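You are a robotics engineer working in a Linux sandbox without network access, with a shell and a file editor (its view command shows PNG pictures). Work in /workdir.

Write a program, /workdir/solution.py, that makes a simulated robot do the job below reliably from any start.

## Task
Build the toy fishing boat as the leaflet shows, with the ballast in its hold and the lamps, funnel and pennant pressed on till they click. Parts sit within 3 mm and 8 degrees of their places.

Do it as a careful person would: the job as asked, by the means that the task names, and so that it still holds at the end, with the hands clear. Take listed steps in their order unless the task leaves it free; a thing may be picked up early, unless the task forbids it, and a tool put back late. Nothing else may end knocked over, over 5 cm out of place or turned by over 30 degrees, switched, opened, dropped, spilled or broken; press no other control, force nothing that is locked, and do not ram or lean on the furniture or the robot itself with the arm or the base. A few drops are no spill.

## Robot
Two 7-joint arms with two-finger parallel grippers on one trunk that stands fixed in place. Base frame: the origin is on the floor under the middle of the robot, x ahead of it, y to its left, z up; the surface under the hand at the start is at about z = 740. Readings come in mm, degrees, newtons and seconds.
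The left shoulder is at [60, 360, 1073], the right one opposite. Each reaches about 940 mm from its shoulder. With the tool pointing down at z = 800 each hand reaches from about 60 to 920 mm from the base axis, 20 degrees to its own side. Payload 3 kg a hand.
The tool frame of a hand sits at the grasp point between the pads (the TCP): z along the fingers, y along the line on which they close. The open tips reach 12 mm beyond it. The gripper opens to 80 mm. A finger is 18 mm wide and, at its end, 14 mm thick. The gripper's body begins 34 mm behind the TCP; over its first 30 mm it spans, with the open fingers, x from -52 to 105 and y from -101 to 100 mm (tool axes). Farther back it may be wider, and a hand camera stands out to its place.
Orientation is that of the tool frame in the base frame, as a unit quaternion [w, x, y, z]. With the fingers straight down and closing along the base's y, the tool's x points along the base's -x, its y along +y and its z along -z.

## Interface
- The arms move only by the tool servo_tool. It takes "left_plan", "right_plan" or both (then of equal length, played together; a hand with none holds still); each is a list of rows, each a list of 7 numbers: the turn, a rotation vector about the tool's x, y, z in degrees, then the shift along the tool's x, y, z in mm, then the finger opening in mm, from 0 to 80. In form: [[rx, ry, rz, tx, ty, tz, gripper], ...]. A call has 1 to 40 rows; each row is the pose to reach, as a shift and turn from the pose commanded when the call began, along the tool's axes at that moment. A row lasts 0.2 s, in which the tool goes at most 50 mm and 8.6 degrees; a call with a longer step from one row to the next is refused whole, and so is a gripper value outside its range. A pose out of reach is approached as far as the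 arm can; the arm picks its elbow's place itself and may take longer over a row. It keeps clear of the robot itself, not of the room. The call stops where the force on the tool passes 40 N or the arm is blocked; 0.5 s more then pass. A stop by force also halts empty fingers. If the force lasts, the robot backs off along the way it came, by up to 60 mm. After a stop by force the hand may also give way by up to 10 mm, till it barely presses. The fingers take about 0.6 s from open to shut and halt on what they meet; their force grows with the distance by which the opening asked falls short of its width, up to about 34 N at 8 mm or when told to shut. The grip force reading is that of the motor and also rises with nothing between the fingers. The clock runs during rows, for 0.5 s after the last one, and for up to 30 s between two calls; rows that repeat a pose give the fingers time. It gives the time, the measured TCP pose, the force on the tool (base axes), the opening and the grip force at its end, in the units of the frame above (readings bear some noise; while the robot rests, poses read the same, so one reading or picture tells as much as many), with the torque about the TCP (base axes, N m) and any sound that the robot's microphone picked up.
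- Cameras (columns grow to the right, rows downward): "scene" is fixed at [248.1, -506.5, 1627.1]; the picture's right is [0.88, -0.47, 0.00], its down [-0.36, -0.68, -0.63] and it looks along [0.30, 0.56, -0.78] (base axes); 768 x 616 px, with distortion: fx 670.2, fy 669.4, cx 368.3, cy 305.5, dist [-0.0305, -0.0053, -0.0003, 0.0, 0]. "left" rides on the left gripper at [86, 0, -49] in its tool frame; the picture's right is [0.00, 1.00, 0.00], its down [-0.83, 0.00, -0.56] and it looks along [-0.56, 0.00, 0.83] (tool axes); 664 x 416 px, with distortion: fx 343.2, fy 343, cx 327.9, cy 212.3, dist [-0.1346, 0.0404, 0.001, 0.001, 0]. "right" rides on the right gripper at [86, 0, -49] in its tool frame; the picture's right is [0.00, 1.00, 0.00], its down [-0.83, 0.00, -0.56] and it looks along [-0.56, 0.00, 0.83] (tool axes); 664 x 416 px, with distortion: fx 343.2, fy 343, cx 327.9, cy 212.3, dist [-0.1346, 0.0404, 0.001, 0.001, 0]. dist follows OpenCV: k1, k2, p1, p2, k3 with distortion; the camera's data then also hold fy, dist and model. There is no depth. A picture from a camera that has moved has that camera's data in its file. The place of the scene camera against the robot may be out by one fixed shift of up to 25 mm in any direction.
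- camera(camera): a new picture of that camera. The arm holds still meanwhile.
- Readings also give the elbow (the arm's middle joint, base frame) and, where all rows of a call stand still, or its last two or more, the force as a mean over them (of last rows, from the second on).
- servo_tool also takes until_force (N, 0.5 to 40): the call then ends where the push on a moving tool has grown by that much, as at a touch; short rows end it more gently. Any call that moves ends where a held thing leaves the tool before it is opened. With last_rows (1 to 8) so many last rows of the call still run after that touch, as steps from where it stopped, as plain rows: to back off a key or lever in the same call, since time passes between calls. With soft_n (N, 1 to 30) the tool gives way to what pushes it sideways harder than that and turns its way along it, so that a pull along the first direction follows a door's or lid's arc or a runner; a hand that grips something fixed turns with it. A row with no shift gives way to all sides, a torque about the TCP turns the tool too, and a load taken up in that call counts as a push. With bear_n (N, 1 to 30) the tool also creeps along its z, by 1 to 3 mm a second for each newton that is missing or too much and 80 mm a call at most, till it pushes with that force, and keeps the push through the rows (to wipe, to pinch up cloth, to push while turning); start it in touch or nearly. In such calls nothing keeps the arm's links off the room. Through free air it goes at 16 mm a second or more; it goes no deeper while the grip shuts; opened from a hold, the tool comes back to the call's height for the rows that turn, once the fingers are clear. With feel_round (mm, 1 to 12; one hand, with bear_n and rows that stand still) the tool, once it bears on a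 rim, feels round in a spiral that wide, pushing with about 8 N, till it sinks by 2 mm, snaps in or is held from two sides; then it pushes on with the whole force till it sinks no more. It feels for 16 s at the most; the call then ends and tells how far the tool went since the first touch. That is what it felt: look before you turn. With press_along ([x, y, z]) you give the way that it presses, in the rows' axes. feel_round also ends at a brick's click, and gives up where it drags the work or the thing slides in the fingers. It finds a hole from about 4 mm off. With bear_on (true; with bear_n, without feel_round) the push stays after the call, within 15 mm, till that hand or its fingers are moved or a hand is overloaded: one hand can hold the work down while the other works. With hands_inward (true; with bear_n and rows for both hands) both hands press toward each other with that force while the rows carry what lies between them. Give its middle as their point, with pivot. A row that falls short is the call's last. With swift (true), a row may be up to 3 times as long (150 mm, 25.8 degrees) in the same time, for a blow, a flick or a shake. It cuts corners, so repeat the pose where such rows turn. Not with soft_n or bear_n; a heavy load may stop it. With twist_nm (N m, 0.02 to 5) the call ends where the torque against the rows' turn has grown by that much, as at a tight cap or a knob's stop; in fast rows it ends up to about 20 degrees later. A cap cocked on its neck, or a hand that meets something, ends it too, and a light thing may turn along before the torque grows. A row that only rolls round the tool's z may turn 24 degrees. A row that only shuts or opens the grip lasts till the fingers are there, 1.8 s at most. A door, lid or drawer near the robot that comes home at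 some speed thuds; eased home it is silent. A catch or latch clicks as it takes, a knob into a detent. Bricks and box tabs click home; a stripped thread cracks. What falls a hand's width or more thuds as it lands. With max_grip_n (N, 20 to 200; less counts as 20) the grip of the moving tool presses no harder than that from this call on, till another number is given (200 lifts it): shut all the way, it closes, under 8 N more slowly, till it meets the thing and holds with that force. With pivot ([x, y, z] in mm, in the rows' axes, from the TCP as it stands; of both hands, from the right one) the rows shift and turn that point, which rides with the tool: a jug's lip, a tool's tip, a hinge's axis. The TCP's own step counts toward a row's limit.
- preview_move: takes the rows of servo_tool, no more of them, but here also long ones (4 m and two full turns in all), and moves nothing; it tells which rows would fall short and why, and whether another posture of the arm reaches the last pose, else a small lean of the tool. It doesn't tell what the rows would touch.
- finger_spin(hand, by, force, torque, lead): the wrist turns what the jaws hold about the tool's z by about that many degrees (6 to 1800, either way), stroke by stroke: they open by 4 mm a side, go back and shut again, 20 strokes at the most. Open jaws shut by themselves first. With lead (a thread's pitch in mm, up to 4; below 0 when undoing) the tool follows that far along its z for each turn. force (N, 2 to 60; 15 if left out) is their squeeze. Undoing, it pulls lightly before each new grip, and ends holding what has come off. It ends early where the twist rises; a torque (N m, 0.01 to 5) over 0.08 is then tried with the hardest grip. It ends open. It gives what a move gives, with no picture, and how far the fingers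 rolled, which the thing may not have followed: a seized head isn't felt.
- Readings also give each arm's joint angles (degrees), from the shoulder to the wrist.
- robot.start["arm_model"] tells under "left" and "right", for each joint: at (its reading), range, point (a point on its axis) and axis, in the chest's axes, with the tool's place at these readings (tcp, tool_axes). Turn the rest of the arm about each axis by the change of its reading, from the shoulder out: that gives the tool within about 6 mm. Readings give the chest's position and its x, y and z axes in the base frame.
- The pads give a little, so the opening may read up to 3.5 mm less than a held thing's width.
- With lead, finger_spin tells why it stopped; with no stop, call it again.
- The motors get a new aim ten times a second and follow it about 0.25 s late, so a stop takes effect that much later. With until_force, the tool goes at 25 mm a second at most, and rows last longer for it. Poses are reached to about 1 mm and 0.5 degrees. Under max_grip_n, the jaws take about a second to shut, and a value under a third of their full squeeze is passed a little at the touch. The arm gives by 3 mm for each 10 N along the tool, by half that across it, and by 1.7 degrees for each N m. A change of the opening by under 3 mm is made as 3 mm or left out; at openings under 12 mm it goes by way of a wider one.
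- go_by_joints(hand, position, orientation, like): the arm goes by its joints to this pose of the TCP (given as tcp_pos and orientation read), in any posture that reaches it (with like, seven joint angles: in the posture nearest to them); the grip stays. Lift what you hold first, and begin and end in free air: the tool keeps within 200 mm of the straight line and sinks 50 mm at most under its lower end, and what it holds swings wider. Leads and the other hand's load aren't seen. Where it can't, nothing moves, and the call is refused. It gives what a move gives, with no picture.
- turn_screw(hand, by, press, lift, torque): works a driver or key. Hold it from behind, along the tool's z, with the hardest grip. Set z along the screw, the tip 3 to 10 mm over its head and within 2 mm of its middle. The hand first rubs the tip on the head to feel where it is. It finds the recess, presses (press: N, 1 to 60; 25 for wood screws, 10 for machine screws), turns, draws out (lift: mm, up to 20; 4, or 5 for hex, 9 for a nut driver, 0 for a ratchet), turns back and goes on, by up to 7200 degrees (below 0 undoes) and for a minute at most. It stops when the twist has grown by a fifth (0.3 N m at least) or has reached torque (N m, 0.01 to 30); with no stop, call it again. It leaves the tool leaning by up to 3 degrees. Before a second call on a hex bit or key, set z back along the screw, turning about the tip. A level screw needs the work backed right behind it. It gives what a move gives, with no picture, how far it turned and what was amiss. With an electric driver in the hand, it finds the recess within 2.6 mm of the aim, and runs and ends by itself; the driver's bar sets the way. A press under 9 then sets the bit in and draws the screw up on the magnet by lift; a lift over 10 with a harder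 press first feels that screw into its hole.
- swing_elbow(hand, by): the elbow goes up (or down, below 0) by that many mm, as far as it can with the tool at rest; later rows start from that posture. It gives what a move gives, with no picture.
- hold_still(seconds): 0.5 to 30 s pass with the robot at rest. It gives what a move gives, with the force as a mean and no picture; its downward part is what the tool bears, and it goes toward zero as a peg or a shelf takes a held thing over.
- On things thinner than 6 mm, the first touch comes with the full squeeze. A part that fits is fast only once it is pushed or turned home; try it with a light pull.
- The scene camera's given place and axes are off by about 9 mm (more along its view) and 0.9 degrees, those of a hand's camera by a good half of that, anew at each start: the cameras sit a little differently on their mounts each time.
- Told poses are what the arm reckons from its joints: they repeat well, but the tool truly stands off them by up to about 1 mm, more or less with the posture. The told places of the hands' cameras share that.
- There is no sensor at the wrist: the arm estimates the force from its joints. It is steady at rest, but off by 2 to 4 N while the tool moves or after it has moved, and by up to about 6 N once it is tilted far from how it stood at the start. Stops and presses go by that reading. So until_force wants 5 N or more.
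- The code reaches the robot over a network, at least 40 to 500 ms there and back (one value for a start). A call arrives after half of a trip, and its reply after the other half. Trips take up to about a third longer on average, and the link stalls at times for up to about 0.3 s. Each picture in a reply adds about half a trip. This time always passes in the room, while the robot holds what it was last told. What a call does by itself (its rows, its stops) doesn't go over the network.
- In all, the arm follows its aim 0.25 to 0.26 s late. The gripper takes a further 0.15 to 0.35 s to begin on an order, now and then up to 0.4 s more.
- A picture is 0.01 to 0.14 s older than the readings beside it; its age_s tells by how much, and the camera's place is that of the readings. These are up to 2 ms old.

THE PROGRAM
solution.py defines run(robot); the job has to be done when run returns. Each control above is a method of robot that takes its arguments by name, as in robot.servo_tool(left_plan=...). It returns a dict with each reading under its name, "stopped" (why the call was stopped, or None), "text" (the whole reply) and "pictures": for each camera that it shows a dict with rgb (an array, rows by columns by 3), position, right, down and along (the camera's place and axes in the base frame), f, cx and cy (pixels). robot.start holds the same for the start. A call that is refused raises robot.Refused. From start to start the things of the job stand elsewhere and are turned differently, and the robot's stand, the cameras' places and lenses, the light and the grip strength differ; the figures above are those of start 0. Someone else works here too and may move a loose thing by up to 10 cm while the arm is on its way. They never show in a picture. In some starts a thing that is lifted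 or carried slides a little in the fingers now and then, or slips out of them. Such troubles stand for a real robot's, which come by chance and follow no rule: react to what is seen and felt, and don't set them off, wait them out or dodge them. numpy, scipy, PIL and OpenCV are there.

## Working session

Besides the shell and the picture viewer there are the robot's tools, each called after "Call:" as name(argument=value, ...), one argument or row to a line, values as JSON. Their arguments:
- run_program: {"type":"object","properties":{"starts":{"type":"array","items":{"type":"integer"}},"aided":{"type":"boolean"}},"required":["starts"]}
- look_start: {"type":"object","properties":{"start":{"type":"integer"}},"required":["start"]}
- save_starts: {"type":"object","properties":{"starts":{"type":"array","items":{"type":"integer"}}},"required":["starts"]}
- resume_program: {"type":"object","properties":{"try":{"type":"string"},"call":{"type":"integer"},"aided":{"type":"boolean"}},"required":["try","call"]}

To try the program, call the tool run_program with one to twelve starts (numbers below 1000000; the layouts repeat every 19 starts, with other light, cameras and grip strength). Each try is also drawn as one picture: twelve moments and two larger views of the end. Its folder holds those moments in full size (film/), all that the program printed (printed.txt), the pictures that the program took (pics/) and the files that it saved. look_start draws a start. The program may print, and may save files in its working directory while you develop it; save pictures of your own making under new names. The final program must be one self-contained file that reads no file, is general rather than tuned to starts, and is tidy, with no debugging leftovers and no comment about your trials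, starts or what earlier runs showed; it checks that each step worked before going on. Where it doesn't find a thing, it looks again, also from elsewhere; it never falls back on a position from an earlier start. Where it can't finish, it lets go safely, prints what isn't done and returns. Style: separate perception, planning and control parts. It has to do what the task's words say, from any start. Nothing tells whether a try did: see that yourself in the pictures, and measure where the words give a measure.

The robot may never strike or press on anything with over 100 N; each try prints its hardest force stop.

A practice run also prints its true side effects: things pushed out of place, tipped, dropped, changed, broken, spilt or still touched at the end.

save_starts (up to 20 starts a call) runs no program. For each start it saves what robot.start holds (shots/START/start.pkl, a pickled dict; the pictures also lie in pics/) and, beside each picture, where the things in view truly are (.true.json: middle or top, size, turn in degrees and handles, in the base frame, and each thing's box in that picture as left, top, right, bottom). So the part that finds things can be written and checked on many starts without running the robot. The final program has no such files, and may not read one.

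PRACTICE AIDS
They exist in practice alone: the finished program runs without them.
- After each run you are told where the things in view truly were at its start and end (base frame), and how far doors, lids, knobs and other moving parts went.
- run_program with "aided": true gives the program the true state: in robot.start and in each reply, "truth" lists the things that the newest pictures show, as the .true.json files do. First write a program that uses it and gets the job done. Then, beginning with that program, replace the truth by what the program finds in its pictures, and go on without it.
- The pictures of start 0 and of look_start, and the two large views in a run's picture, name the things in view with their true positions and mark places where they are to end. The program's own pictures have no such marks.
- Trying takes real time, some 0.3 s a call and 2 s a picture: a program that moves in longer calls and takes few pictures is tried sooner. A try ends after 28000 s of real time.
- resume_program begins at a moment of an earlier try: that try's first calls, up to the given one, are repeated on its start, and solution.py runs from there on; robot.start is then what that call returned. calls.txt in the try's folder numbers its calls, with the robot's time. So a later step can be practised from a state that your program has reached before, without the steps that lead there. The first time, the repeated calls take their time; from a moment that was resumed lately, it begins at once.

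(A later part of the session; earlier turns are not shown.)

Call:
run_program(
  starts=[1001,1002,1003,1004,1005,1006],
)

```text
start 1001: the program ran to its end; ended at 1177 s after 479 calls; force stops 0; side effects: none; picture: runs/039_start1001/film.png
truly, at the start (base frame, mm): ballast weight middle [590.0, -254.0, 750.0], turned 1.0 degrees; hatch cover middle [504.0, 46.0, 751.0], turned -109.0 degrees; deck house middle [556.0, 331.0, 752.0], turned 14.0 degrees; wheelhouse middle [873.0, 325.0, 753.0], turned -86.0 degrees; wheelhouse roof middle [779.0, 261.0, 744.0], turned -37.0 degrees; net drum middle [810.0, 151.0, 755.0], turned 130.0 degrees; toy lifebuoy middle [488.0, 159.0, 745.0], turned 85.0 degrees; mast middle [765.0, -184.0, 809.0], turned -78.0 degrees; lookout tub middle [534.0, -82.0, 747.0], turned 94.0 degrees; roof lamp middle [846.0, -249.0, 747.0], turned 129.0 degrees; port lamp middle [819.0, -123.0, 747.0], turned -161.0 degrees; starboard lamp middle [682.0, 300.0, 747.0], turned -156.0 degrees; ship funnel middle [734.0, 353.0, 752.0], turned 60.0 degrees; pennant middle [814.0, -306.0, 745.0], turned 171.0 degrees; mast block middle [765.0, -184.0, 754.0], turned -78.0 degrees; toy hull middle [660.0, 50.0, 809.0], turned -90.0 degrees
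truly, at the end (base frame, mm): hatch cover middle [659.0, -17.0, 802.0], turned 90.0 degrees; deck house middle [660.0, 68.0, 809.0], turned -90.0 degrees; wheelhouse middle [660.0, 44.0, 834.0], turned 1.0 degrees; wheelhouse roof middle [660.0, 45.0, 851.0], turned 0.0 degrees; net drum middle [660.0, 151.0, 814.0], turned 90.0 degrees; toy lifebuoy middle [659.0, 201.0, 802.0], turned 2.0 degrees; mast middle [660.0, -74.0, 830.0], turned -163.0 degrees; lookout tub middle [660.0, -74.0, 871.0], turned 6.0 degrees; roof lamp middle [660.0, 45.0, 867.0], turned -14.0 degrees; port lamp middle [702.0, 45.0, 807.0], turned -121.0 degrees; starboard lamp middle [618.0, 45.0, 807.0], turned -161.0 degrees; ship funnel middle [660.0, 93.0, 840.0], turned -89.0 degrees; pennant middle [660.0, -87.0, 898.0], turned -89.0 degrees
The boat is built.

start 1002: the program ran to its end; ended at 1151 s after 463 calls; force stops 0; side effects: none; picture: runs/039_start1002/film.png
truly, at the start (base frame, mm): ballast weight middle [478.0, -50.0, 750.0], turned -111.0 degrees; hatch cover middle [691.0, -301.0, 751.0], turned 131.0 degrees; deck house middle [532.0, 424.0, 752.0], turned 88.0 degrees; wheelhouse middle [425.0, 221.0, 753.0], turned -163.0 degrees; wheelhouse roof middle [442.0, 119.0, 744.0], turned -76.0 degrees; net drum middle [561.0, 342.0, 755.0], turned -81.0 degrees; toy lifebuoy middle [721.0, 81.0, 745.0], turned -174.0 degrees; mast middle [647.0, -187.0, 809.0], turned -89.0 degrees; lookout tub middle [403.0, -183.0, 747.0], turned -135.0 degrees; roof lamp middle [765.0, -3.0, 747.0], turned -124.0 degrees; port lamp middle [773.0, 188.0, 747.0], turned -111.0 degrees; starboard lamp middle [499.0, 244.0, 747.0], turned 33.0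 degrees; ship funnel middle [795.0, 70.0, 752.0], turned -177.0 degrees; pennant middle [757.0, -96.0, 745.0], turned -16.0 degrees; mast block middle [647.0, -187.0, 754.0], turned -89.0 degrees; toy hull middle [610.0, 50.0, 809.0], turned -90.0 degrees
truly, at the end (base frame, mm): hatch cover middle [609.0, -15.0, 802.0], turned -90.0 degrees; deck house middle [609.0, 69.0, 809.0], turned -90.0 degrees; wheelhouse middle [610.0, 46.0, 834.0], turned -180.0 degrees; wheelhouse roof middle [610.0, 46.0, 851.0], turned -90.0 degrees; net drum middle [609.0, 152.0, 814.0], turned 90.0 degrees; toy lifebuoy middle [610.0, 202.0, 802.0], turned 92.0 degrees; mast middle [610.0, -73.0, 830.0], turned -161.0 degrees; lookout tub middle [610.0, -73.0, 871.0], turned -144.0 degrees; roof lamp middle [609.0, 45.0, 867.0], turned 147.0 degrees; port lamp middle [651.0, 45.0, 807.0], turned 141.0 degrees; starboard lamp middle [567.0, 45.0, 807.0], turned 92.0 degrees; ship funnel middle [610.0, 93.0, 840.0], turned -90.0 degrees; pennant middle [610.0, -86.0, 898.0], turned -90.0 degrees
funnel: it has slipped out of the fingers
The boat is built.

start 1003: the program ran to its end; ended at 1004 s after 410 calls; force stops 0; side effects: none; picture: runs/039_start1003/film.png
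truly, at the start (base frame, mm): ballast weight middle [635.0, -259.0, 750.0], turned -47.0 degrees; hatch cover middle [852.0, -205.0, 751.0], turned 32.0 degrees; deck house middle [607.0, 359.0, 752.0], turned -79.0 degrees; wheelhouse middle [465.0, -12.0, 753.0], turned 115.0 degrees; wheelhouse roof middle [749.0, 421.0, 744.0], turned -111.0 degrees; net drum middle [733.0, 205.0, 755.0], turned -166.0 degrees; toy lifebuoy middle [459.0, 114.0, 745.0], turned 16.0 degrees; mast middle [727.0, -200.0, 809.0], turned -94.0 degrees; lookout tub middle [569.0, -281.0, 747.0], turned -164.0 degrees; roof lamp middle [745.0, 270.0, 747.0], turned -8.0 degrees; port lamp middle [518.0, 78.0, 747.0], turned -131.0 degrees; starboard lamp middle [720.0, -52.0, 747.0], turned 173.0 degrees; ship funnel middle [418.0, 191.0, 752.0], turned 74.0 degrees; pennant middle [521.0, -207.0, 745.0], turned 88.0 degrees; mast block middle [727.0, -200.0, 754.0], turned -94.0 degrees; toy hull middle [610.0, 50.0, 809.0], turned -90.0 degrees
truly, at the end (base frame, mm): hatch cover middle [610.0, -19.0, 802.0], turned 90.0 degrees; deck house middle [610.0, 66.0, 809.0], turned -90.0 degrees; wheelhouse middle [610.0, 43.0, 834.0], turned 0.0 degrees; wheelhouse roof middle [610.0, 43.0, 851.0], turned -180.0 degrees; net drum middle [609.0, 149.0, 814.0], turned -90.0 degrees; toy lifebuoy middle [610.0, 199.0, 802.0], turned -84.0 degrees; mast middle [610.0, -76.0, 830.0], turned -168.0 degrees; lookout tub middle [610.0, -76.0, 871.0], turned -177.0 degrees; roof lamp middle [610.0, 43.0, 867.0], turned -103.0 degrees; port lamp middle [652.0, 43.0, 807.0], turned 45.0 degrees; starboard lamp middle [568.0, 43.0, 807.0], turned -1.0 degrees; ship funnel middle [610.0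, 91.0, 840.0], turned -88.0 degrees; pennant middle [610.0, -89.0, 898.0], turned -90.0 degrees
The boat is built.

start 1004: the program ran to its end; ended at 1219 s after 489 calls; force stops 0; side effects: none; picture: runs/039_start1004/film.png
truly, at the start (base frame, mm): ballast weight middle [875.0, -270.0, 750.0], turned 71.0 degrees; hatch cover middle [465.0, -95.0, 751.0], turned -46.0 degrees; deck house middle [683.0, 386.0, 752.0], turned 105.0 degrees; wheelhouse middle [593.0, 360.0, 753.0], turned -157.0 degrees; wheelhouse roof middle [770.0, 330.0, 744.0], turned -114.0 degrees; net drum middle [783.0, 436.0, 755.0], turned 173.0 degrees; toy lifebuoy middle [492.0, 67.0, 745.0], turned -44.0 degrees; mast middle [697.0, -261.0, 809.0], turned -96.0 degrees; lookout tub middle [775.0, -178.0, 747.0], turned 24.0 degrees; roof lamp middle [808.0, -108.0, 747.0], turned -96.0 degrees; port lamp middle [790.0, 87.0, 747.0], turned -151.0 degrees; starboard lamp middle [841.0, 25.0, 747.0], turned -143.0 degrees; ship funnel middle [787.0, 228.0, 752.0], turned 110.0 degrees; pennant middle [603.0, -188.0, 745.0], turned 154.0 degrees; mast block middle [697.0, -261.0, 754.0], turned -96.0 degrees; toy hull middle [660.0, 50.0, 809.0], turned -90.0 degrees
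truly, at the end (base frame, mm): hatch cover middle [661.0, -17.0, 802.0], turned 90.0 degrees; deck house middle [661.0, 67.0, 809.0], turned -90.0 degrees; wheelhouse middle [661.0, 44.0, 834.0], turned 180.0 degrees; wheelhouse roof middle [661.0, 44.0, 851.0], turned -180.0 degrees; net drum middle [662.0, 150.0, 814.0], turned 90.0 degrees; toy lifebuoy middle [661.0, 200.0, 802.0], turned 90.0 degrees; mast middle [660.0, -74.0, 830.0], turned 174.0 degrees; lookout tub middle [661.0, -74.0, 871.0], turned -65.0 degrees; roof lamp middle [661.0, 44.0, 867.0], turned 177.0 degrees; port lamp middle [703.0, 44.0, 807.0], turned -121.0 degrees; starboard lamp middle [619.0, 44.0, 807.0], turned -149.0 degrees; ship funnel middle [661.0, 92.0, 840.0], turned -109.0 degrees; pennant middle [660.0, -87.0, 898.0], turned -90.0 degrees
deck house: it has slipped out of the fingers
The boat is built.

start 1005: the program ran to its end; ended at 1097 s after 432 calls; force stops 0; side effects: none; picture: runs/039_start1005/film.png
truly, at the start (base frame, mm): ballast weight middle [660.0, -421.0, 750.0], turned 49.0 degrees; hatch cover middle [614.0, -232.0, 751.0], turned -83.0 degrees; deck house middle [793.0, 69.0, 752.0], turned -77.0 degrees; wheelhouse middle [404.0, 175.0, 753.0], turned 179.0 degrees; wheelhouse roof middle [741.0, 299.0, 744.0], turned -58.0 degrees; net drum middle [526.0, 347.0, 755.0], turned -28.0 degrees; toy lifebuoy middle [460.0, 99.0, 745.0], turned 84.0 degrees; mast middle [811.0, -113.0, 809.0], turned -61.0 degrees; lookout tub middle [912.0, -131.0, 747.0], turned -89.0 degrees; roof lamp middle [497.0, 21.0, 747.0], turned -161.0 degrees; port lamp middle [805.0, 251.0, 747.0], turned 56.0 degrees; starboard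 lamp middle [711.0, -328.0, 747.0], turned -73.0 degrees; ship funnel middle [641.0, 292.0, 752.0], turned -25.0 degrees; pennant middle [450.0, -169.0, 745.0], turned -128.0 degrees; toy hull middle [660.0, 50.0, 809.0], turned -90.0 degrees; mast block middle [811.0, -113.0, 754.0], turned -61.0 degrees
truly, at the end (base frame, mm): hatch cover middle [660.0, -17.0, 802.0], turned -90.0 degrees; deck house middle [661.0, 67.0, 809.0], turned -90.0 degrees; wheelhouse middle [661.0, 43.0, 834.0], turned -180.0 degrees; wheelhouse roof middle [660.0, 43.0, 851.0], turned -180.0 degrees; net drum middle [661.0, 149.0, 814.0], turned 90.0 degrees; toy lifebuoy middle [661.0, 200.0, 802.0], turned 4.0 degrees; mast middle [660.0, -75.0, 830.0], turned -131.0 degrees; lookout tub middle [660.0, -75.0, 871.0], turned -170.0 degrees; roof lamp middle [660.0, 44.0, 867.0], turned -90.0 degrees; port lamp middle [702.0, 44.0, 807.0], turned 149.0 degrees; starboard lamp middle [618.0, 44.0, 807.0], turned 176.0 degrees; ship funnel middle [660.0, 92.0, 840.0], turned -98.0 degrees; pennant middle [660.0, -88.0, 898.0], turned -90.0 degrees
The boat is built.

start 1006: the program ran to its end; ended at 1293 s after 492 calls; force stops 0; side effects: none; picture: runs/039_start1006/film.png
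truly, at the start (base frame, mm): ballast weight middle [796.0, -350.0, 750.0], turned -18.0 degrees; hatch cover middle [476.0, 52.0, 751.0], turned 89.0 degrees; deck house middle [675.0, 378.0, 752.0], turned -142.0 degrees; wheelhouse middle [625.0, 248.0, 753.0], turned 127.0 degrees; wheelhouse roof middle [495.0, 232.0, 744.0], turned -106.0 degrees; net drum middle [746.0, 242.0, 755.0], turned 122.0 degrees; toy lifebuoy middle [782.0, -27.0, 745.0], turned -121.0 degrees; mast middle [866.0, -231.0, 809.0], turned -74.0 degrees; lookout tub middle [597.0, -270.0, 747.0], turned -105.0 degrees; roof lamp middle [804.0, -83.0, 747.0], turned -54.0 degrees; port lamp middle [806.0, 46.0, 747.0], turned -147.0 degrees; starboard lamp middle [481.0, -31.0, 747.0], turned 36.0 degrees; ship funnel middle [751.0, -104.0, 752.0], turned 77.0 degrees; pennant middle [704.0, -216.0, 745.0], turned -23.0 degrees; toy hull middle [660.0, 0.0, 809.0], turned -90.0 degrees
truly, at the end (base frame, mm): hatch cover middle [660.0, -69.0, 802.0], turned -90.0 degrees; deck house middle [660.0, 16.0, 809.0], turned -90.0 degrees; wheelhouse middle [660.0, -8.0, 834.0], turned 90.0 degrees; wheelhouse roof middle [660.0, -7.0, 851.0], turned 0.0 degrees; net drum middle [660.0, 98.0, 814.0], turned -90.0 degrees; toy lifebuoy middle [661.0, 149.0, 802.0], turned -180.0 degrees; mast middle [660.0, -126.0, 830.0], turned -161.0 degrees; lookout tub middle [660.0, -126.0, 871.0], turned 162.0 degrees; roof lamp middle [660.0, -7.0, 867.0], turned -51.0 degrees; port lamp middle [702.0, -7.0, 807.0], turned 158.0 degrees; starboard lamp middle [618.0, -7.0, 807.0], turned -14.0 degrees; ship funnel middle [660.0, 41.0, 840.0], turned -41.0 degrees; pennant middle [661.0, -139.0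, 898.0], turned -88.0 degrees
ballast: it is not where it was
The boat is built.
```

```bash
cd /workdir; md5sum solution.py; wc -l solution.py; ls
```

```text
f6b26a9c4f1e5ba2f8537c10e871a9d0  solution.py
2084 solution.py
build.sh
data
dev
dev_common.py
ed.py
exp1.py
exp2.py
exp3.py
exp4.py
fit0.py
geo0.py
hull0.py
hull1.py
lg.sh
lib0.py
lib1.py
mont.py
mos.py
parts0.py
pics
run_survey.py
runs
shots
sl.py
sm.sh
solution.py
src
start0
t1.py
t10.py
t11.py
t12.py
t13.py
t14.py
t15.py
t16.py
t17.py
t18.py
t19.py
t2.py
t20.py
t21.py
t22.py
t23.py
t24.py
t25.py
t26.py
t27.py
t3.py
t30.py
t31.py
t32.py
t33.py
t34.py
t35.py
t36.py
t37.py
t38.py
t39.py
t4.py
t40.py
t41.py
t42.py
t43.py
t44.py
t45.py
t46.py
t47.py
t48.py
t49.py
t5.py
t50.py
t51.py
t52.py
t53.py
t54.py
t6.py
t7.py
t8.py
t9.py
v
```

Call:
run_program(
  starts=[1007,1008,1009,1010,1011,1012],
)

```text
start 1007: the program ran to its end; ended at 1043 s after 428 calls; force stops 0; side effects: none; picture: runs/040_start1007/film.png
truly, at the start (base frame, mm): ballast weight middle [717.0, -320.0, 750.0], turned 56.0 degrees; hatch cover middle [543.0, -148.0, 751.0], turned 68.0 degrees; deck house middle [468.0, 300.0, 752.0], turned 79.0 degrees; wheelhouse middle [679.0, 399.0, 753.0], turned 76.0 degrees; wheelhouse roof middle [468.0, 108.0, 744.0], turned -25.0 degrees; net drum middle [700.0, 325.0, 755.0], turned 121.0 degrees; toy lifebuoy middle [784.0, 209.0, 745.0], turned 125.0 degrees; mast middle [660.0, -197.0, 809.0], turned -61.0 degrees; lookout tub middle [453.0, -150.0, 747.0], turned -123.0 degrees; roof lamp middle [381.0, 26.0, 747.0], turned 42.0 degrees; port lamp middle [576.0, -337.0, 747.0], turned 30.0 degrees; starboard lamp middle [738.0, -99.0, 747.0], turned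 138.0 degrees; ship funnel middle [805.0, 288.0, 752.0], turned 45.0 degrees; pennant middle [576.0, -271.0, 745.0], turned 109.0 degrees; toy hull middle [610.0, 100.0, 809.0], turned -90.0 degrees
truly, at the end (base frame, mm): hatch cover middle [610.0, 32.0, 802.0], turned 90.0 degrees; deck house middle [610.0, 116.0, 809.0], turned -90.0 degrees; wheelhouse middle [610.0, 93.0, 834.0], turned -90.0 degrees; wheelhouse roof middle [610.0, 93.0, 851.0], turned 90.0 degrees; net drum middle [609.0, 199.0, 814.0], turned -90.0 degrees; toy lifebuoy middle [609.0, 249.0, 802.0], turned 21.0 degrees; mast middle [610.0, -25.0, 830.0], turned -156.0 degrees; lookout tub middle [610.0, -26.0, 871.0], turned 130.0 degrees; roof lamp middle [610.0, 93.0, 867.0], turned 36.0 degrees; port lamp middle [652.0, 93.0, 807.0], turned -70.0 degrees; starboard lamp middle [568.0, 93.0, 807.0], turned 131.0 degrees; ship funnel middle [610.0, 141.0, 840.0], turned -101.0 degrees; pennant middle [610.0, -39.0, 898.0], turned -90.0 degrees
lookout tub: it has slipped out of the fingers
The boat is built.

start 1008: the program ran to its end; ended at 1198 s after 446 calls; force stops 0; side effects: none; picture: runs/040_start1008/film.png
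truly, at the start (base frame, mm): ballast weight middle [471.0, -13.0, 750.0], turned -3.0 degrees; hatch cover middle [754.0, -343.0, 751.0], turned 153.0 degrees; deck house middle [611.0, 259.0, 752.0], turned -98.0 degrees; wheelhouse middle [716.0, 251.0, 753.0], turned -174.0 degrees; wheelhouse roof middle [596.0, 359.0, 744.0], turned 66.0 degrees; net drum middle [785.0, 359.0, 755.0], turned -13.0 degrees; toy lifebuoy middle [735.0, 159.0, 745.0], turned -56.0 degrees; mast middle [769.0, -254.0, 809.0], turned -103.0 degrees; lookout tub middle [527.0, -303.0, 747.0], turned -161.0 degrees; roof lamp middle [648.0, -253.0, 747.0], turned -32.0 degrees; port lamp middle [731.0, -79.0, 747.0], turned -104.0 degrees; starboard lamp middle [455.0, 158.0, 747.0], turned -179.0 degrees; ship funnel middle [707.0, 19.0, 752.0], turned 114.0 degrees; pennant middle [628.0, -428.0, 745.0], turned 168.0 degrees; mast block middle [769.0, -254.0, 754.0], turned -103.0 degrees; toy hull middle [610.0, 0.0, 809.0], turned -90.0 degrees
truly, at the end (base frame, mm): hatch cover middle [610.0, -68.0, 802.0], turned 90.0 degrees; deck house middle [610.0, 16.0, 809.0], turned -90.0 degrees; wheelhouse middle [610.0, -7.0, 834.0], turned -179.0 degrees; wheelhouse roof middle [610.0, -7.0, 851.0], turned 0.0 degrees; net drum middle [609.0, 99.0, 814.0], turned -90.0 degrees; toy lifebuoy middle [609.0, 150.0, 802.0], turned -1.0 degrees; mast middle [610.0, -125.0, 830.0], turned 163.0 degrees; lookout tub middle [610.0, -125.0, 871.0], turned 106.0 degrees; roof lamp middle [610.0, -7.0, 867.0], turned -87.0 degrees; port lamp middle [652.0, -7.0, 807.0], turned -179.0 degrees; starboard lamp middle [568.0, -7.0, 807.0], turned 29.0 degrees; ship funnel middle [610.0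, 41.0, 840.0], turned -101.0 degrees; pennant middle [610.0, -139.0, 898.0], turned -90.0 degrees
The boat is built.

start 1009: the program ran to its end; ended at 1102 s after 448 calls; force stops 0; side effects: none; picture: runs/040_start1009/film.png
truly, at the start (base frame, mm): ballast weight middle [543.0, -239.0, 750.0], turned -86.0 degrees; hatch cover middle [461.0, 56.0, 751.0], turned 71.0 degrees; deck house middle [371.0, 227.0, 752.0], turned -130.0 degrees; wheelhouse middle [615.0, 332.0, 753.0], turned -64.0 degrees; wheelhouse roof middle [694.0, 420.0, 744.0], turned -89.0 degrees; net drum middle [718.0, 221.0, 755.0], turned -64.0 degrees; toy lifebuoy middle [798.0, 337.0, 745.0], turned -75.0 degrees; mast middle [723.0, -178.0, 809.0], turned -103.0 degrees; lookout tub middle [761.0, -269.0, 747.0], turned -169.0 degrees; roof lamp middle [679.0, -250.0, 747.0], turned -138.0 degrees; port lamp middle [464.0, 150.0, 747.0], turned 50.0 degrees; starboard lamp middle [429.0, -15.0, 747.0], turned 126.0 degrees; ship funnel middle [785.0, 25.0, 752.0], turned 11.0 degrees; pennant middle [450.0, -195.0, 745.0], turned 27.0 degrees; mast block middle [723.0, -178.0, 754.0], turned -103.0 degrees; toy hull middle [610.0, 50.0, 809.0], turned -90.0 degrees
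truly, at the end (base frame, mm): hatch cover middle [610.0, -17.0, 802.0], turned -90.0 degrees; deck house middle [611.0, 68.0, 809.0], turned -90.0 degrees; wheelhouse middle [611.0, 44.0, 834.0], turned -89.0 degrees; wheelhouse roof middle [611.0, 44.0, 851.0], turned -90.0 degrees; net drum middle [611.0, 151.0, 814.0], turned 90.0 degrees; toy lifebuoy middle [610.0, 200.0, 802.0], turned 0.0 degrees; mast middle [610.0, -74.0, 830.0], turned -171.0 degrees; lookout tub middle [611.0, -74.0, 871.0], turned 98.0 degrees; roof lamp middle [611.0, 44.0, 867.0], turned 149.0 degrees; port lamp middle [653.0, 44.0, 807.0], turned -16.0 degrees; starboard lamp middle [569.0, 44.0, 807.0], turned 44.0 degrees; ship funnel middle [611.0, 92.0, 840.0], turned 59.0 degrees; pennant middle [610.0, -87.0, 898.0], turned -91.0 degrees
mast: it has slipped out of the fingers
The boat is built.

start 1010: the program ran to its end; ended at 1259 s after 512 calls; force stops 0; side effects: tb block tipped; picture: runs/040_start1010/film.png
truly, at the start (base frame, mm): ballast weight middle [526.0, -332.0, 750.0], turned 26.0 degrees; hatch cover middle [702.0, -430.0, 751.0], turned -89.0 degrees; deck house middle [655.0, 260.0, 752.0], turned -139.0 degrees; wheelhouse middle [529.0, 259.0, 753.0], turned -167.0 degrees; wheelhouse roof middle [730.0, 12.0, 744.0], turned -173.0 degrees; net drum middle [743.0, 87.0, 755.0], turned 98.0 degrees; toy lifebuoy middle [453.0, 165.0, 745.0], turned 3.0 degrees; mast middle [730.0, -278.0, 809.0], turned -56.0 degrees; lookout tub middle [512.0, -430.0, 747.0], turned 93.0 degrees; roof lamp middle [445.0, -181.0, 747.0], turned -73.0 degrees; port lamp middle [647.0, -368.0, 747.0], turned 64.0 degrees; starboard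 lamp middle [887.0, -266.0, 747.0], turned 49.0 degrees; ship funnel middle [493.0, -42.0, 752.0], turned -43.0 degrees; pennant middle [403.0, -53.0, 745.0], turned -32.0 degrees; toy hull middle [610.0, -50.0, 809.0], turned -90.0 degrees; mast block middle [730.0, -278.0, 754.0], turned -56.0 degrees
truly, at the end (base frame, mm): hatch cover middle [611.0, -116.0, 802.0], turned 90.0 degrees; deck house middle [611.0, -33.0, 809.0], turned -90.0 degrees; wheelhouse middle [610.0, -56.0, 834.0], turned -180.0 degrees; wheelhouse roof middle [610.0, -55.0, 851.0], turned -89.0 degrees; net drum middle [611.0, 50.0, 814.0], turned 90.0 degrees; toy lifebuoy middle [610.0, 100.0, 802.0], turned 94.0 degrees; mast middle [506.0, -472.0, 746.0], turned 20.0 degrees; lookout tub middle [512.0, -430.0, 749.0], turned 91.0 degrees; roof lamp middle [610.0, -56.0, 867.0], turned -49.0 degrees; port lamp middle [652.0, -56.0, 807.0], turned -34.0 degrees; starboard lamp middle [568.0, -56.0, 807.0], turned 146.0 degrees; ship funnel middle [610.0, -8.0, 840.0], turned -43.0 degrees; pennant middle [403.0, -53.0, 745.0], turned -32.0 degrees; mast block middle [517.0, -388.0, 760.0], turned -14.0 degrees
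mast: it is not where it was
mast: it is not to be seen
mast: it is not to be seen
mast: it is not to be seen
mast: it is not to be seen
mast: it is not to be seen
mast: it is not to be seen
mast: it is not to be seen
mast: it is not to be seen
Not done: mast, lookout tub, pennant

start 1011: the program ran to its end; ended at 1140 s after 450 calls; force stops 0; side effects: none; picture: runs/040_start1011/film.png
truly, at the start (base frame, mm): ballast weight middle [703.0, -331.0, 750.0], turned 37.0 degrees; hatch cover middle [566.0, -233.0, 751.0], turned 116.0 degrees; deck house middle [431.0, 295.0, 752.0], turned 41.0 degrees; wheelhouse middle [470.0, 108.0, 753.0], turned 35.0 degrees; wheelhouse roof middle [605.0, 392.0, 744.0], turned -55.0 degrees; net drum middle [751.0, 254.0, 755.0], turned -59.0 degrees; toy lifebuoy middle [800.0, 331.0, 745.0], turned -84.0 degrees; mast middle [779.0, -205.0, 809.0], turned -94.0 degrees; lookout tub middle [797.0, 63.0, 747.0], turned 46.0 degrees; roof lamp middle [350.0, -206.0, 747.0], turned -57.0 degrees; port lamp middle [722.0, 9.0, 747.0], turned 162.0 degrees; starboard lamp middle [771.0, -264.0, 747.0], turned 16.0 degrees; ship funnel middle [464.0, 16.0, 752.0], turned 168.0 degrees; pennant middle [475.0, -116.0, 745.0], turned -138.0 degrees; toy hull middle [610.0, 50.0, 809.0], turned -90.0 degrees; mast block middle [779.0, -205.0, 754.0], turned -94.0 degrees
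truly, at the end (base frame, mm): hatch cover middle [609.0, -15.0, 802.0], turned -90.0 degrees; deck house middle [609.0, 69.0, 809.0], turned -90.0 degrees; wheelhouse middle [609.0, 45.0, 834.0], turned 89.0 degrees; wheelhouse roof middle [609.0, 45.0, 851.0], turned -90.0 degrees; net drum middle [609.0, 151.0, 814.0], turned 90.0 degrees; toy lifebuoy middle [609.0, 201.0, 802.0], turned 5.0 degrees; mast middle [609.0, -72.0, 830.0], turned 176.0 degrees; lookout tub middle [609.0, -73.0, 871.0], turned -43.0 degrees; roof lamp middle [609.0, 45.0, 867.0], turned -88.0 degrees; port lamp middle [651.0, 45.0, 807.0], turned 6.0 degrees; starboard lamp middle [567.0, 45.0, 807.0], turned 150.0 degrees; ship funnel middle [609.0, 93.0, 840.0], turned -15.0 degrees; pennant middle [609.0, -86.0, 898.0], turned -91.0 degrees
net drum: it is not where it was
pennant: it has slipped out of the fingers
The boat is built.

start 1012: the program ran to its end; ended at 1224 s after 454 calls; force stops 0; side effects: none; picture: runs/040_start1012/film.png
truly, at the start (base frame, mm): ballast weight middle [710.0, -219.0, 750.0], turned -40.0 degrees; hatch cover middle [480.0, -234.0, 751.0], turned -172.0 degrees; deck house middle [526.0, 397.0, 752.0], turned 168.0 degrees; wheelhouse middle [416.0, 207.0, 753.0], turned 66.0 degrees; wheelhouse roof middle [725.0, 442.0, 744.0], turned 115.0 degrees; net drum middle [642.0, 496.0, 755.0], turned -146.0 degrees; toy lifebuoy middle [804.0, 176.0, 745.0], turned 16.0 degrees; mast middle [813.0, -105.0, 809.0], turned -118.0 degrees; lookout tub middle [639.0, -164.0, 747.0], turned 153.0 degrees; roof lamp middle [539.0, -123.0, 747.0], turned -104.0 degrees; port lamp middle [772.0, -4.0, 747.0],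 turned -71.0 degrees; starboard lamp middle [538.0, 260.0, 747.0], turned -34.0 degrees; ship funnel middle [694.0, -56.0, 752.0], turned 171.0 degrees; pennant middle [496.0, 145.0, 745.0], turned -102.0 degrees; toy hull middle [660.0, 150.0, 809.0], turned -90.0 degrees; mast block middle [813.0, -105.0, 754.0], turned -118.0 degrees
truly, at the end (base frame, mm): hatch cover middle [659.0, 84.0, 802.0], turned 90.0 degrees; deck house middle [660.0, 168.0, 809.0], turned -90.0 degrees; wheelhouse middle [660.0, 144.0, 834.0], turned 0.0 degrees; wheelhouse roof middle [660.0, 145.0, 851.0], turned 91.0 degrees; net drum middle [660.0, 250.0, 814.0], turned 90.0 degrees; toy lifebuoy middle [660.0, 301.0, 802.0], turned -85.0 degrees; mast middle [660.0, 26.0, 830.0], turned 151.0 degrees; lookout tub middle [660.0, 26.0, 871.0], turned 62.0 degrees; roof lamp middle [660.0, 145.0, 867.0], turned -136.0 degrees; port lamp middle [702.0, 145.0, 807.0], turned -168.0 degrees; starboard lamp middle [618.0, 145.0, 807.0], turned -54.0 degrees; ship funnel middle [660.0, 193.0, 840.0], turned -133.0 degrees; pennant middle [660.0, 13.0, 898.0], turned -91.0 degrees
The boat is built.
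```

```bash
cd /workdir; md5sum solution.py; ls runs/040_start1010 runs/040_start1010/film; ls runs/040_start1010/pics | wc -l; cat runs/040_start1010/printed.txt; wc -l runs/040_start1010/calls.txt; head -5 runs/040_start1010/calls.txt
```

```text
f6b26a9c4f1e5ba2f8537c10e871a9d0  solution.py
runs/040_start1010:
calls.txt
film
film.png
pics
printed.txt
solution.py

runs/040_start1010/film:
00_0s.png
01_37s.png
02_68s.png
03_138s.png
04_216s.png
05_307s.png
06_382s.png
07_532s.png
08_738s.png
09_968s.png
10_1088s.png
11_1259s.png
302
mast: it is not where it was
mast: it is not to be seen
mast: it is not to be seen
mast: it is not to be seen
mast: it is not to be seen
mast: it is not to be seen
mast: it is not to be seen
mast: it is not to be seen
mast: it is not to be seen
Not done: mast, lookout tub, pennant
512 runs/040_start1010/calls.txt
1 3.3 s servo_tool
2 5.7 s servo_tool
3 5.8 s camera
4 8.6 s servo_tool
5 8.7 s camera
```

View /workdir/runs/040_start1010/film.png

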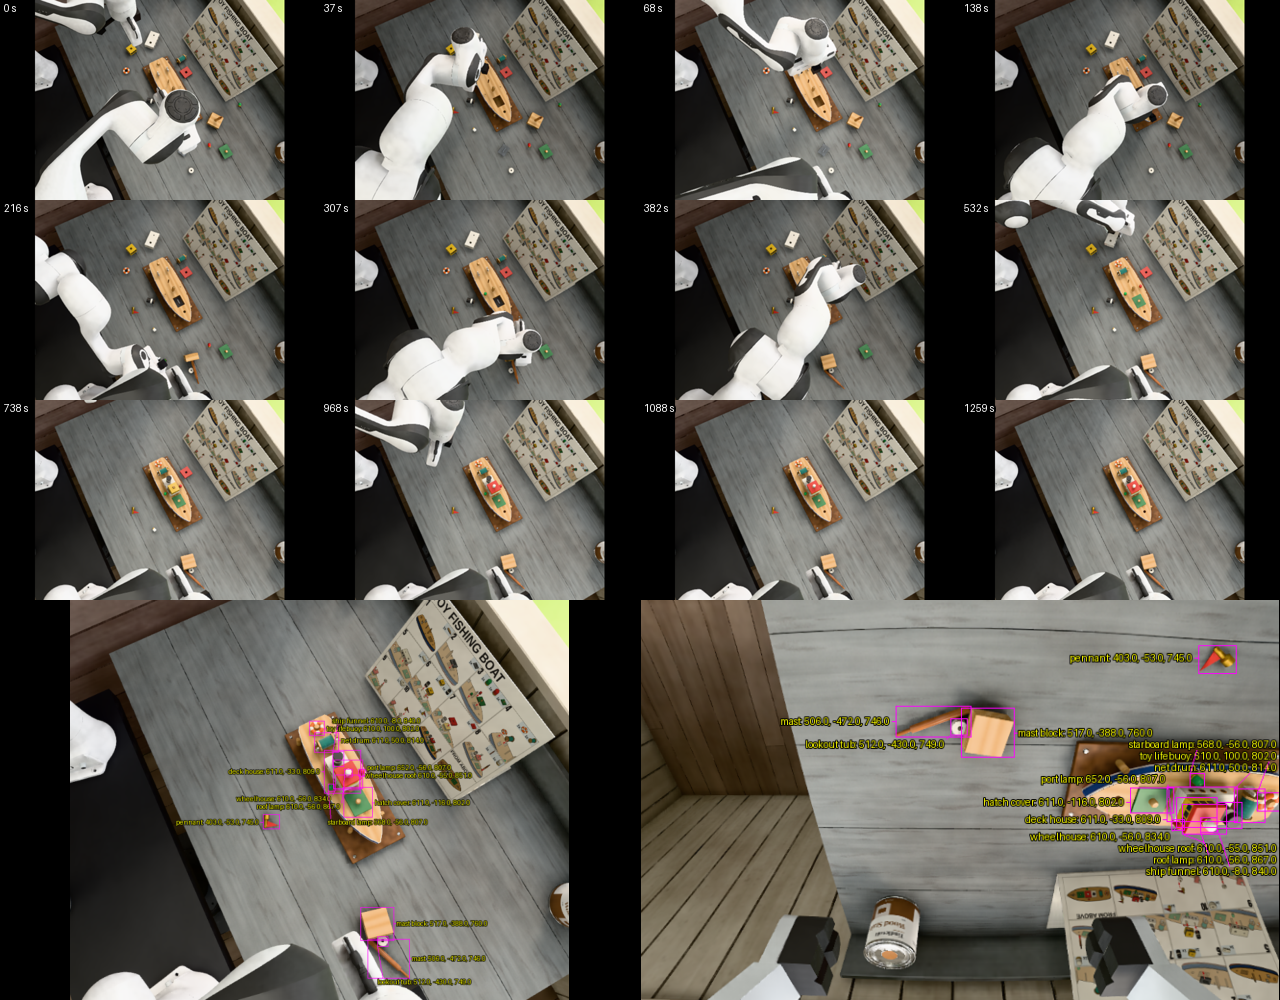

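```bash
cd /workdir; awk '$2>=95 && $2<=260' runs/040_start1010/calls.txt | tr '\n' ';'; echo; ls runs/040_start1010/pics | head -140 | tr '\n' ' '; cat build.sh; wc -l src/*
```

```text
35 108.5 s servo_tool;36 111.9 s servo_tool;37 117.4 s servo_tool;38 122.0 s servo_tool;39 122.1 s camera;40 123.8 s servo_tool;41 123.8 s camera;42 127.5 s servo_tool;43 128.9 s servo_tool;44 130.5 s servo_tool;45 136.2 s servo_tool;46 138.2 s servo_tool;47 138.2 s camera;48 139.6 s servo_tool;49 139.7 s camera;50 145.3 s servo_tool;51 146.8 s servo_tool;52 149.0 s servo_tool;53 151.0 s servo_tool;54 151.0 s camera;55 163.0 s servo_tool;56 163.0 s camera;57 164.3 s servo_tool;58 164.4 s camera;59 168.0 s servo_tool;60 169.4 s servo_tool;61 171.0 s servo_tool;62 176.5 s servo_tool;63 177.8 s servo_tool;64 180.8 s servo_tool;65 182.2 s servo_tool;66 184.2 s servo_tool;67 192.2 s servo_tool;68 196.8 s servo_tool;69 198.5 s go_by_joints;70 204.4 s servo_tool;71 207.8 s servo_tool;72 209.3 s swing_elbow;73 213.8 s servo_tool;74 213.9 s camera;75 215.8 s servo_tool;76 215.9 s camera;77 220.0 s servo_tool;78 221.5 s servo_tool;79 223.1 s servo_tool;80 224.2 s swing_elbow;81 229.7 s servo_tool;82 231.4 s servo_tool;83 234.6 s servo_tool;84 236.0 s servo_tool;85 238.0 s servo_tool;86 244.6 s servo_tool;87 249.0 s servo_tool;88 254.6 s servo_tool;89 259.4 s servo_tool;90 259.4 s camera;
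000_left.json 000_left.png 000_right.json 000_right.png 000_scene.json 000_scene.png 004_left.json 004_left.png 006_left.json 006_left.png 009_left.json 009_left.png 011_left.json 011_left.png 015_right.json 015_right.png 018_right.json 018_right.png 020_right.json 020_right.png 023_right.json 023_right.png 026_right.json 026_right.png 029_right.json 029_right.png 031_right.json 031_right.png 038_left.json 038_left.png 041_left.json 041_left.png 045_left.json 045_left.png 052_right.json 052_right.png 055_right.json 055_right.png 063_right.json 063_right.png 065_right.json 065_right.png 071_right.json 071_right.png 074_right.json 074_right.png 076_right.json 076_right.png 095_left.json 095_left.png 098_left.json 098_left.png 115_right.json 115_right.png 117_right.json 117_right.png 122_right.json 122_right.png 125_right.json 125_right.png 132_right.json 132_right.png 134_right.json 134_right.png 149_right.json 149_right.png 151_right.json 151_right.png 166_right.json 166_right.png 168_right.json 168_right.png 173_right.json 173_right.png 175_right.json 175_right.png 183_right.json 183_right.png 185_right.json 185_right.png 192_right.json 192_right.png 194_right.json 194_right.png 198_right.json 198_right.png 205_left.json 205_left.png 207_left.json 207_left.png 212_left.json 212_left.png 215_left.json 215_left.png 219_left.json 219_left.png 225_right.json 225_right.png 227_right.json 227_right.png 233_right.json 233_right.png 235_right.json 235_right.png 240_right.json 240_right.png 246_left.json 246_left.png 248_left.json 248_left.png 254_left.json 254_left.png 256_left.json 256_left.png 262_left.json 262_left.png 265_left.json 265_left.png 267_left.json 267_left.png 285_left.json 285_left.png 287_left.json 287_left.png 302_right.json 302_right.png 304_right.json 304_right.png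 306_right.json 306_right.png 313_right.json 313_right.png 315_right.json 315_right.png 327_left.json 327_left.png 329_left.json 329_left.png 334_left.json 334_left.png #!/bin/bash
cd /workdir
cat src/[0-9]_*.py > solution.py
[ "$1" = final ] || cat dev/wrap.py >> solution.py
[ -n "$2" ] && cat $2 >> solution.py
python3 -c "import ast;ast.parse(open('/workdir/solution.py').read())" && wc -l solution.py
   238 src/1_geometry.py
   260 src/2_kit.py
   606 src/3_perception.py
   536 src/4_planning.py
   109 src/5_control.py
   335 src/6_job.py
  2084 total
```

```bash
cd /workdir; cat src/6_job.py
```

```text
# ======================================================================================
# The job
# ======================================================================================

class Builder:
    """Looks the table over, then fits one part after another."""
    TRIES = 9

    def __init__(self, robot):
        chest = pose(robot.start['chest position'], np.array(robot.start['chest axes']).T)
        self.arms = {side: Arm(robot, side) for side in SIDES}
        self.parts, self.scene, self.last_seen, self.rounds = kit(), Scene(), {}, count()
        self.planner = Planner({side: Kinematics(robot.start['arm_model'][side], chest) for side in SIDES}, self.scene)

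    def build(self):
        """Does the job; gives the parts that are not on the boat."""
        self.survey()
        if all(self.install(part) for part in self.parts):
            with suppress(*SETBACKS):
                self.inspect()
        for arm in self.arms.values():
            with suppress(Setback):
                self.park(arm)
        return [part for part in self.parts if part not in self.scene.fitted]

    # Getting about

    def travel(self, arm, goal, load=None):
        """Takes the hand through the air. Where its posture would get awkward, the arm stops to raise its elbow."""
        for stops_left in (2, 1, 0):
            if elbow_swing(arm.joints) > (0.25 if stops_left == 2 else 0.1):
                arm.raise_elbow()
            route = self.planner.route(arm.side, arm.tool, arm.joints, goal, max(arm.opening, arm.width), load)
            if route is None:
                raise Setback('there is no free way')
            if route.easy or not stops_left or len(route.path) < 6:
                return arm.follow(route.path)
            arm.follow(route.path[:len(route.path) // 2])

    def check_arm(self, arm, goal):
        if not self.planner.arm_is_clear(arm.side, arm.joints, line(arm.tool, goal, 25)):
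            raise Setback('the forearm would touch something')

    def park(self, arm, load=None):
        """Takes the hand to its parking place, in a natural posture; if need be straight up and then by the joints."""
        parking = self.planner.parking(arm.side)
        try:
            if norm(arm.tool[:3, 3] - parking[:3, 3]) > 20:
                self.travel(arm, parking, load)
            if not self.planner.twisted(arm.joints):
                return
        except Setback:
            arm.play(line(arm.tool, raised(arm.tool, max(parking[2, 3] - arm.tool[2, 3], 0)), 20))
        if arm.tool[2, 3] < parking[2, 3] - 150:
            raise Setback(f'the {arm.side} arm is stuck')
        arm.go_by_joints(parking, self.planner.kinematics[arm.side].solve(parking[None])[0][0])

    def ready(self, side):
        """The arm of this side, in a natural posture and with the other out of its way."""
        for arm in self.arms.values():
            if arm.side != side or self.planner.twisted(arm.joints):
                self.park(arm)
        return self.arms[side]

    # Looking

    def look_from(self, side, tools):
        """Views from those of the tool poses that can be reached."""
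        arm, views = self.ready(side), []
        arm.opening = 80.0
        for tool in tools:
            with suppress(Setback):
                self.travel(arm, tool)
                views.append(arm.look())
        return views

    def overview(self):
        number = next(self.rounds)
        return [view for side in SIDES for view in self.look_from(side, self.planner.overlooks(side, number))]

    def survey(self):
        """Finds the hull, learns the cameras' errors by it, and finds the parts; looks anew if that fails."""
        for agreement in (0.72, 0.66, 0.6, 0.5):
            views = self.overview()
            if self.scene.find_hull(views):
                for side in reversed(SIDES):
                    views += self.look_from(side, self.planner.hull_views(side))
                if self.scene.calibrate(views) > agreement:
                    return self.scene.take_stock(self.parts, views)
        raise Setback('the hull is not to be seen well')

    def look_around(self, point):
        side = 'left' if point[1] > self.scene.hull[1, 3] / 2 else 'right'
        return self.look_from(side, self.planner.views_around(side, point))

    def inspect(self):
        """Looks the finished boat over, and refits those of the unfastened parts that have left their seats."""
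        scene, views = self.scene, self.look_around(self.scene.hull[:3, 3])
        for part in self.parts if scene.track_boat(views) else ():
            if part.name in ('hatch cover', 'net drum', 'lifebuoy'):
                goal = scene.hull @ scene.fitted.pop(part)
                if not scene.confirm(part, goal, views):
                    self.install(part)

    def locate(self, part):
        """Looks for a loose part around the place where it last was, and then all over the table."""
        last = self.scene.loose.pop(part, self.last_seen.get(part))
        if last is not None:
            near, seat = last[:3, 3], self.scene.seat(part)
            views = self.look_around(near)
            over_seat = norm((near - seat[:3, 3])[:2]) < 40 and not part.snaps
            if over_seat and self.scene.confirm(part, seat, views_of(seat[:3, 3], views, [])):
                return
            if views and self.scene.find_fallen(part, views, around(near, 170)):
                return
        if not self.scene.find_fallen(part, self.overview(), Scene.AREA):
            raise Setback('it is not to be seen')

    # Handling

    def install(self, part):
        """Gets a part onto the boat, by as many moves as that takes; tells whether it is there."""
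        setbacks, doubtful = 0, part not in self.scene.loose
        for _ in range(2 * self.TRIES):
            try:
                if doubtful:
                    self.locate(part)
                doubtful = False
                if part not in self.scene.fitted:
                    self.advance(part)
            except SETBACKS as setback:
                print(f'{part.name}: {setback}')
                setbacks, doubtful = setbacks + 1, True
            if part in self.scene.fitted or setbacks == self.TRIES:
                break
        return part in self.scene.fitted

    def advance(self, part):
        """Makes the part's next move; the hand is empty afterwards, whatever happens."""
        move = self.planner.next_move(part)
        if move is None:
            raise Setback('there is no way to take it')
        arm = self.ready(move.side)
        try:
            move = self.take(arm, move)
            if move:
                (self.fit if move.final else self.put_down)(arm, move)
        except SETBACKS:
            self.planner.failures.append((part, move.side, move.put if arm.held else move.pick))
            if arm.held:
                self.scene.tumbled.add(part)
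                self.get_rid(arm, arm.held)
            raise

    def get_rid(self, arm, move):
        """Empties the hand after a setback: a part that is still in it goes back on the table."""
        def holding():
            return arm.width > move.grip.width - 4.5

        for attempt in range(3):
            if holding() and arm.held:
                with suppress(*SETBACKS):
                    arm.move(raised(arm.tool, 15), 4)
                    if attempt:
                        self.park(arm, move.load)
                    self.put_down(arm, self.planner.way_out(move, arm.tool) or replace(move, goal=move.start))
        if arm.held:
            arm.held, self.last_seen[move.part] = None, arm.tool @ move.hold
            if holding():
                arm.feel(line(arm.tool, raised(arm.tool, TABLE_Z - arm.tool[2, 3]), 5))
            arm.set_opening(move.span + GAPS[2])
            arm.play(line(arm.tool, raised(arm.tool, 40), 8))

    def sight(self, arm, move):
        """Looks at the part on the way down; gives the move as it now has to be, or None if it needs a new plan."""
        part, scene, views = move.part, self.scene, []
        planned = scene.loose[part]
        for height in (move.standoff, NEAR_LOOK):
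            if views:
                self.check_arm(arm, move.pick)
                arm.move(backed(move.pick, height))
            else:
                try:
                    self.travel(arm, backed(move.pick, height))
                except Setback:
                    self.park(arm)
                    self.travel(arm, backed(move.pick, height))
            before = scene.loose[part]
            views.append(arm.look())
            scene.refresh(views[-1], part)
            if not scene.recognise(part, views):
                raise Setback('it is not where it was')
            move = replace(move, start=move.start @ inv(before) @ scene.loose[part])
            if differs(part, planned, scene.loose[part]):
                return None
        return move

    def take(self, arm, move):
        """Picks the part up; gives the move with the hold that it has, or None if it needs a new plan."""
        part = move.part
        arm.opening = self.planner.opening(move, move.pick, move.span)
        move = self.sight(arm, move)
        if move is None:
            return None
        far, near = backed(move.pick, NEAR_LOOK - 8), backed(move.pick, 6)
        arm.feel(line(arm.tool, far, 4) + line(far, near, 4) + line(near, move.pick, 1.5))
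        if norm(arm.tool[:3, 3] - move.pick[:3, 3]) > 3:
            self.retreat(arm)
            raise Setback('the fingers did not get down to it')
        arm.set_opening(0)
        if arm.stopped:
            arm.opening = arm.width
            arm.move(raised(arm.tool, 2))
            arm.set_opening(0)
        if not move.grip.width - 3.5 < arm.width < move.span + 2:
            arm.set_opening(move.span + GAPS[1])
            self.retreat(arm)
            raise Setback('the fingers did not shut on it')
        hold = centred(inv(arm.tool) @ move.start, move.grip)
        arm.held = move = replace(move, hold=hold, gripped=hold)
        del self.scene.loose[part]
        arm.move(move.carry[0], 6)
        return move

    def retreat(self, arm, distance=55):
        arm.play(line(arm.tool, backed(arm.tool, 15), 5) + line(backed(arm.tool, 15), backed(arm.tool, distance), 20))

    def let_go(self, arm, move):
        arm.held, self.last_seen[move.part] = None, arm.tool @ move.hold
        arm.set_opening(self.planner.opening(move, arm.tool, arm.width + 0.6))
        self.retreat(arm)

    def check_hold(self, arm, move):
        """Looks at the held part; gives the move with its hold as seen, and the view."""
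        view = arm.look()
        held = find_in_hand(move.part, move.grip, move.gripped, view)
        if held.edges > 0.4:
            arm.held = move = replace(move, hold=held.pose)
        view.fingers += moved_solids(view.tool @ move.hold, move.part.shape.solids)
        return move, view

    def put_down(self, arm, move):
        part = move.part
        self.travel(arm, move.carry[1], move.load)
        near = raised(move.put, 6)
        arm.feel(line(arm.tool, near, 4) + line(near, raised(move.put, -3), 1), 5)
        placed = arm.tool @ move.hold
        self.let_go(arm, move)
        self.scene.loose[part] = part.settled(placed)

    def align(self, arm, move, views):
        """Looks at the held part and at its seat; gives the move as it has to be."""
        move, view = self.check_hold(arm, move)
        views[1:] = [view]
        spin = inv(self.scene.seat(move.part)) @ move.goal
        if not self.scene.track_boat(views) and not move.part.on_mast:
            raise Setback('the boat is not where it was')
        if move.part.on_mast and not self.scene.track_mast(views[-1:]):
            raise Setback('the mast is not where it was')
        return replace(move, goal=self.scene.seat(move.part) @ spin)

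    def insert(self, arm, move, offset):
        """Lowers the held part, and feels for the opening where it stands on a rim.

        Tells whether it got down, or so far onto its guide that it slides the rest of the way.
        """
        part, low = move.part, 4.5 if move.part.snaps else 2.0
        above = move.over(part.lead + 3, offset)
        arm.feel(line(arm.tool, above, 1.5) + line(above, move.over(-5, offset), 1.5))
        for _ in range(0 if part.on_mast or part.name == 'mast' else 3):
            height = self.height_over_seat(arm, move)
            if height > low:
                arm.feel_round(-move.goal[:3, 2])
            if self.height_over_seat(arm, move) > height - 1.5:
                break
        return self.height_over_seat(arm, move) < (low if part.snaps else max(3, part.lead / 2 - 2))

    def fit(self, arm, move):
        """Brings the held part to its seat, presses it home and lets go."""
        part, views = move.part, []
        self.travel(arm, move.carry[1], move.load)
        self.check_arm(arm, move.put)
        move = self.align(arm, move, views)
        arm.move(move.over(part.lead + 5), 12)
        arm.clicked = False
        for offset in PECKS if part.on_mast or part.name == 'mast' else (PECKS[0], PECKS[6], PECKS[7]):
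            move = self.align(arm, move, views)
            if self.insert(arm, move, offset):
                break
            arm.move(raised(arm.tool, part.lead + 5 - self.height_over_seat(arm, move)), 4)
        else:
            raise Setback('it does not go onto its seat')
        for force in (18, 25, 32) if part.snaps else ():
            if not arm.clicked:
                arm.feel(line(arm.tool, pose(-23 * move.goal[:3, 2]) @ arm.tool, 1.1), force)
        if part.snaps and not arm.clicked:
            raise Setback('it does not click')
        self.let_go(arm, move)
        if part.snaps:
            self.scene.note_fitted(part, move.goal)
        elif not self.scene.confirm(part, move.goal, [arm.look()]):
            raise Setback('it is not seen on its seat')
        if part.on_mast and part.turns:
            self.trim(arm, move)

    def trim(self, arm, move):
        """Sets the mast right by the pennant on it, till it is upright and the flag points to the bow."""
        scene, part, overturn = self.scene, move.part, 0.0
        for attempt, allowed in enumerate((3, 3, 3, 3.5, 4, 4.5, 5, 5.5)):
            views = [arm.look()]
            scene.track_boat(views)
            scene.track_mast(views)
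            proper = scene.hull @ pose(scene.mast.seat) @ pose(part.seat)
            off = twist_of(inv(proper) @ scene.seat(part))
            if norm(off[:2]) < 1.8 and abs(off[5]) < allowed:
                return
            overturn -= 0.6 * off[5] * (attempt > 0)
            move = replace(move, start=scene.seat(part), goal=proper @ pose(axes=rot('z', overturn)))
            arm.move(backed(move.pick, 45), 10)
            if not arm.feel(line(arm.tool, move.pick, 3)):
                arm.set_opening(0)
                arm.feel(line(arm.tool, move.put, 1))
            self.let_go(arm, move)

    @staticmethod
    def height_over_seat(arm, move):
        return (inv(move.goal) @ arm.tool @ move.hold)[2, 3]


def run(robot):
    try:
        missing = [part.name for part in Builder(robot).build()]
    except SETBACKS as setback:
        missing = [f'the whole boat ({setback})']
    print('Not done: ' + ', '.join(missing) if missing else 'The boat is built.')
```

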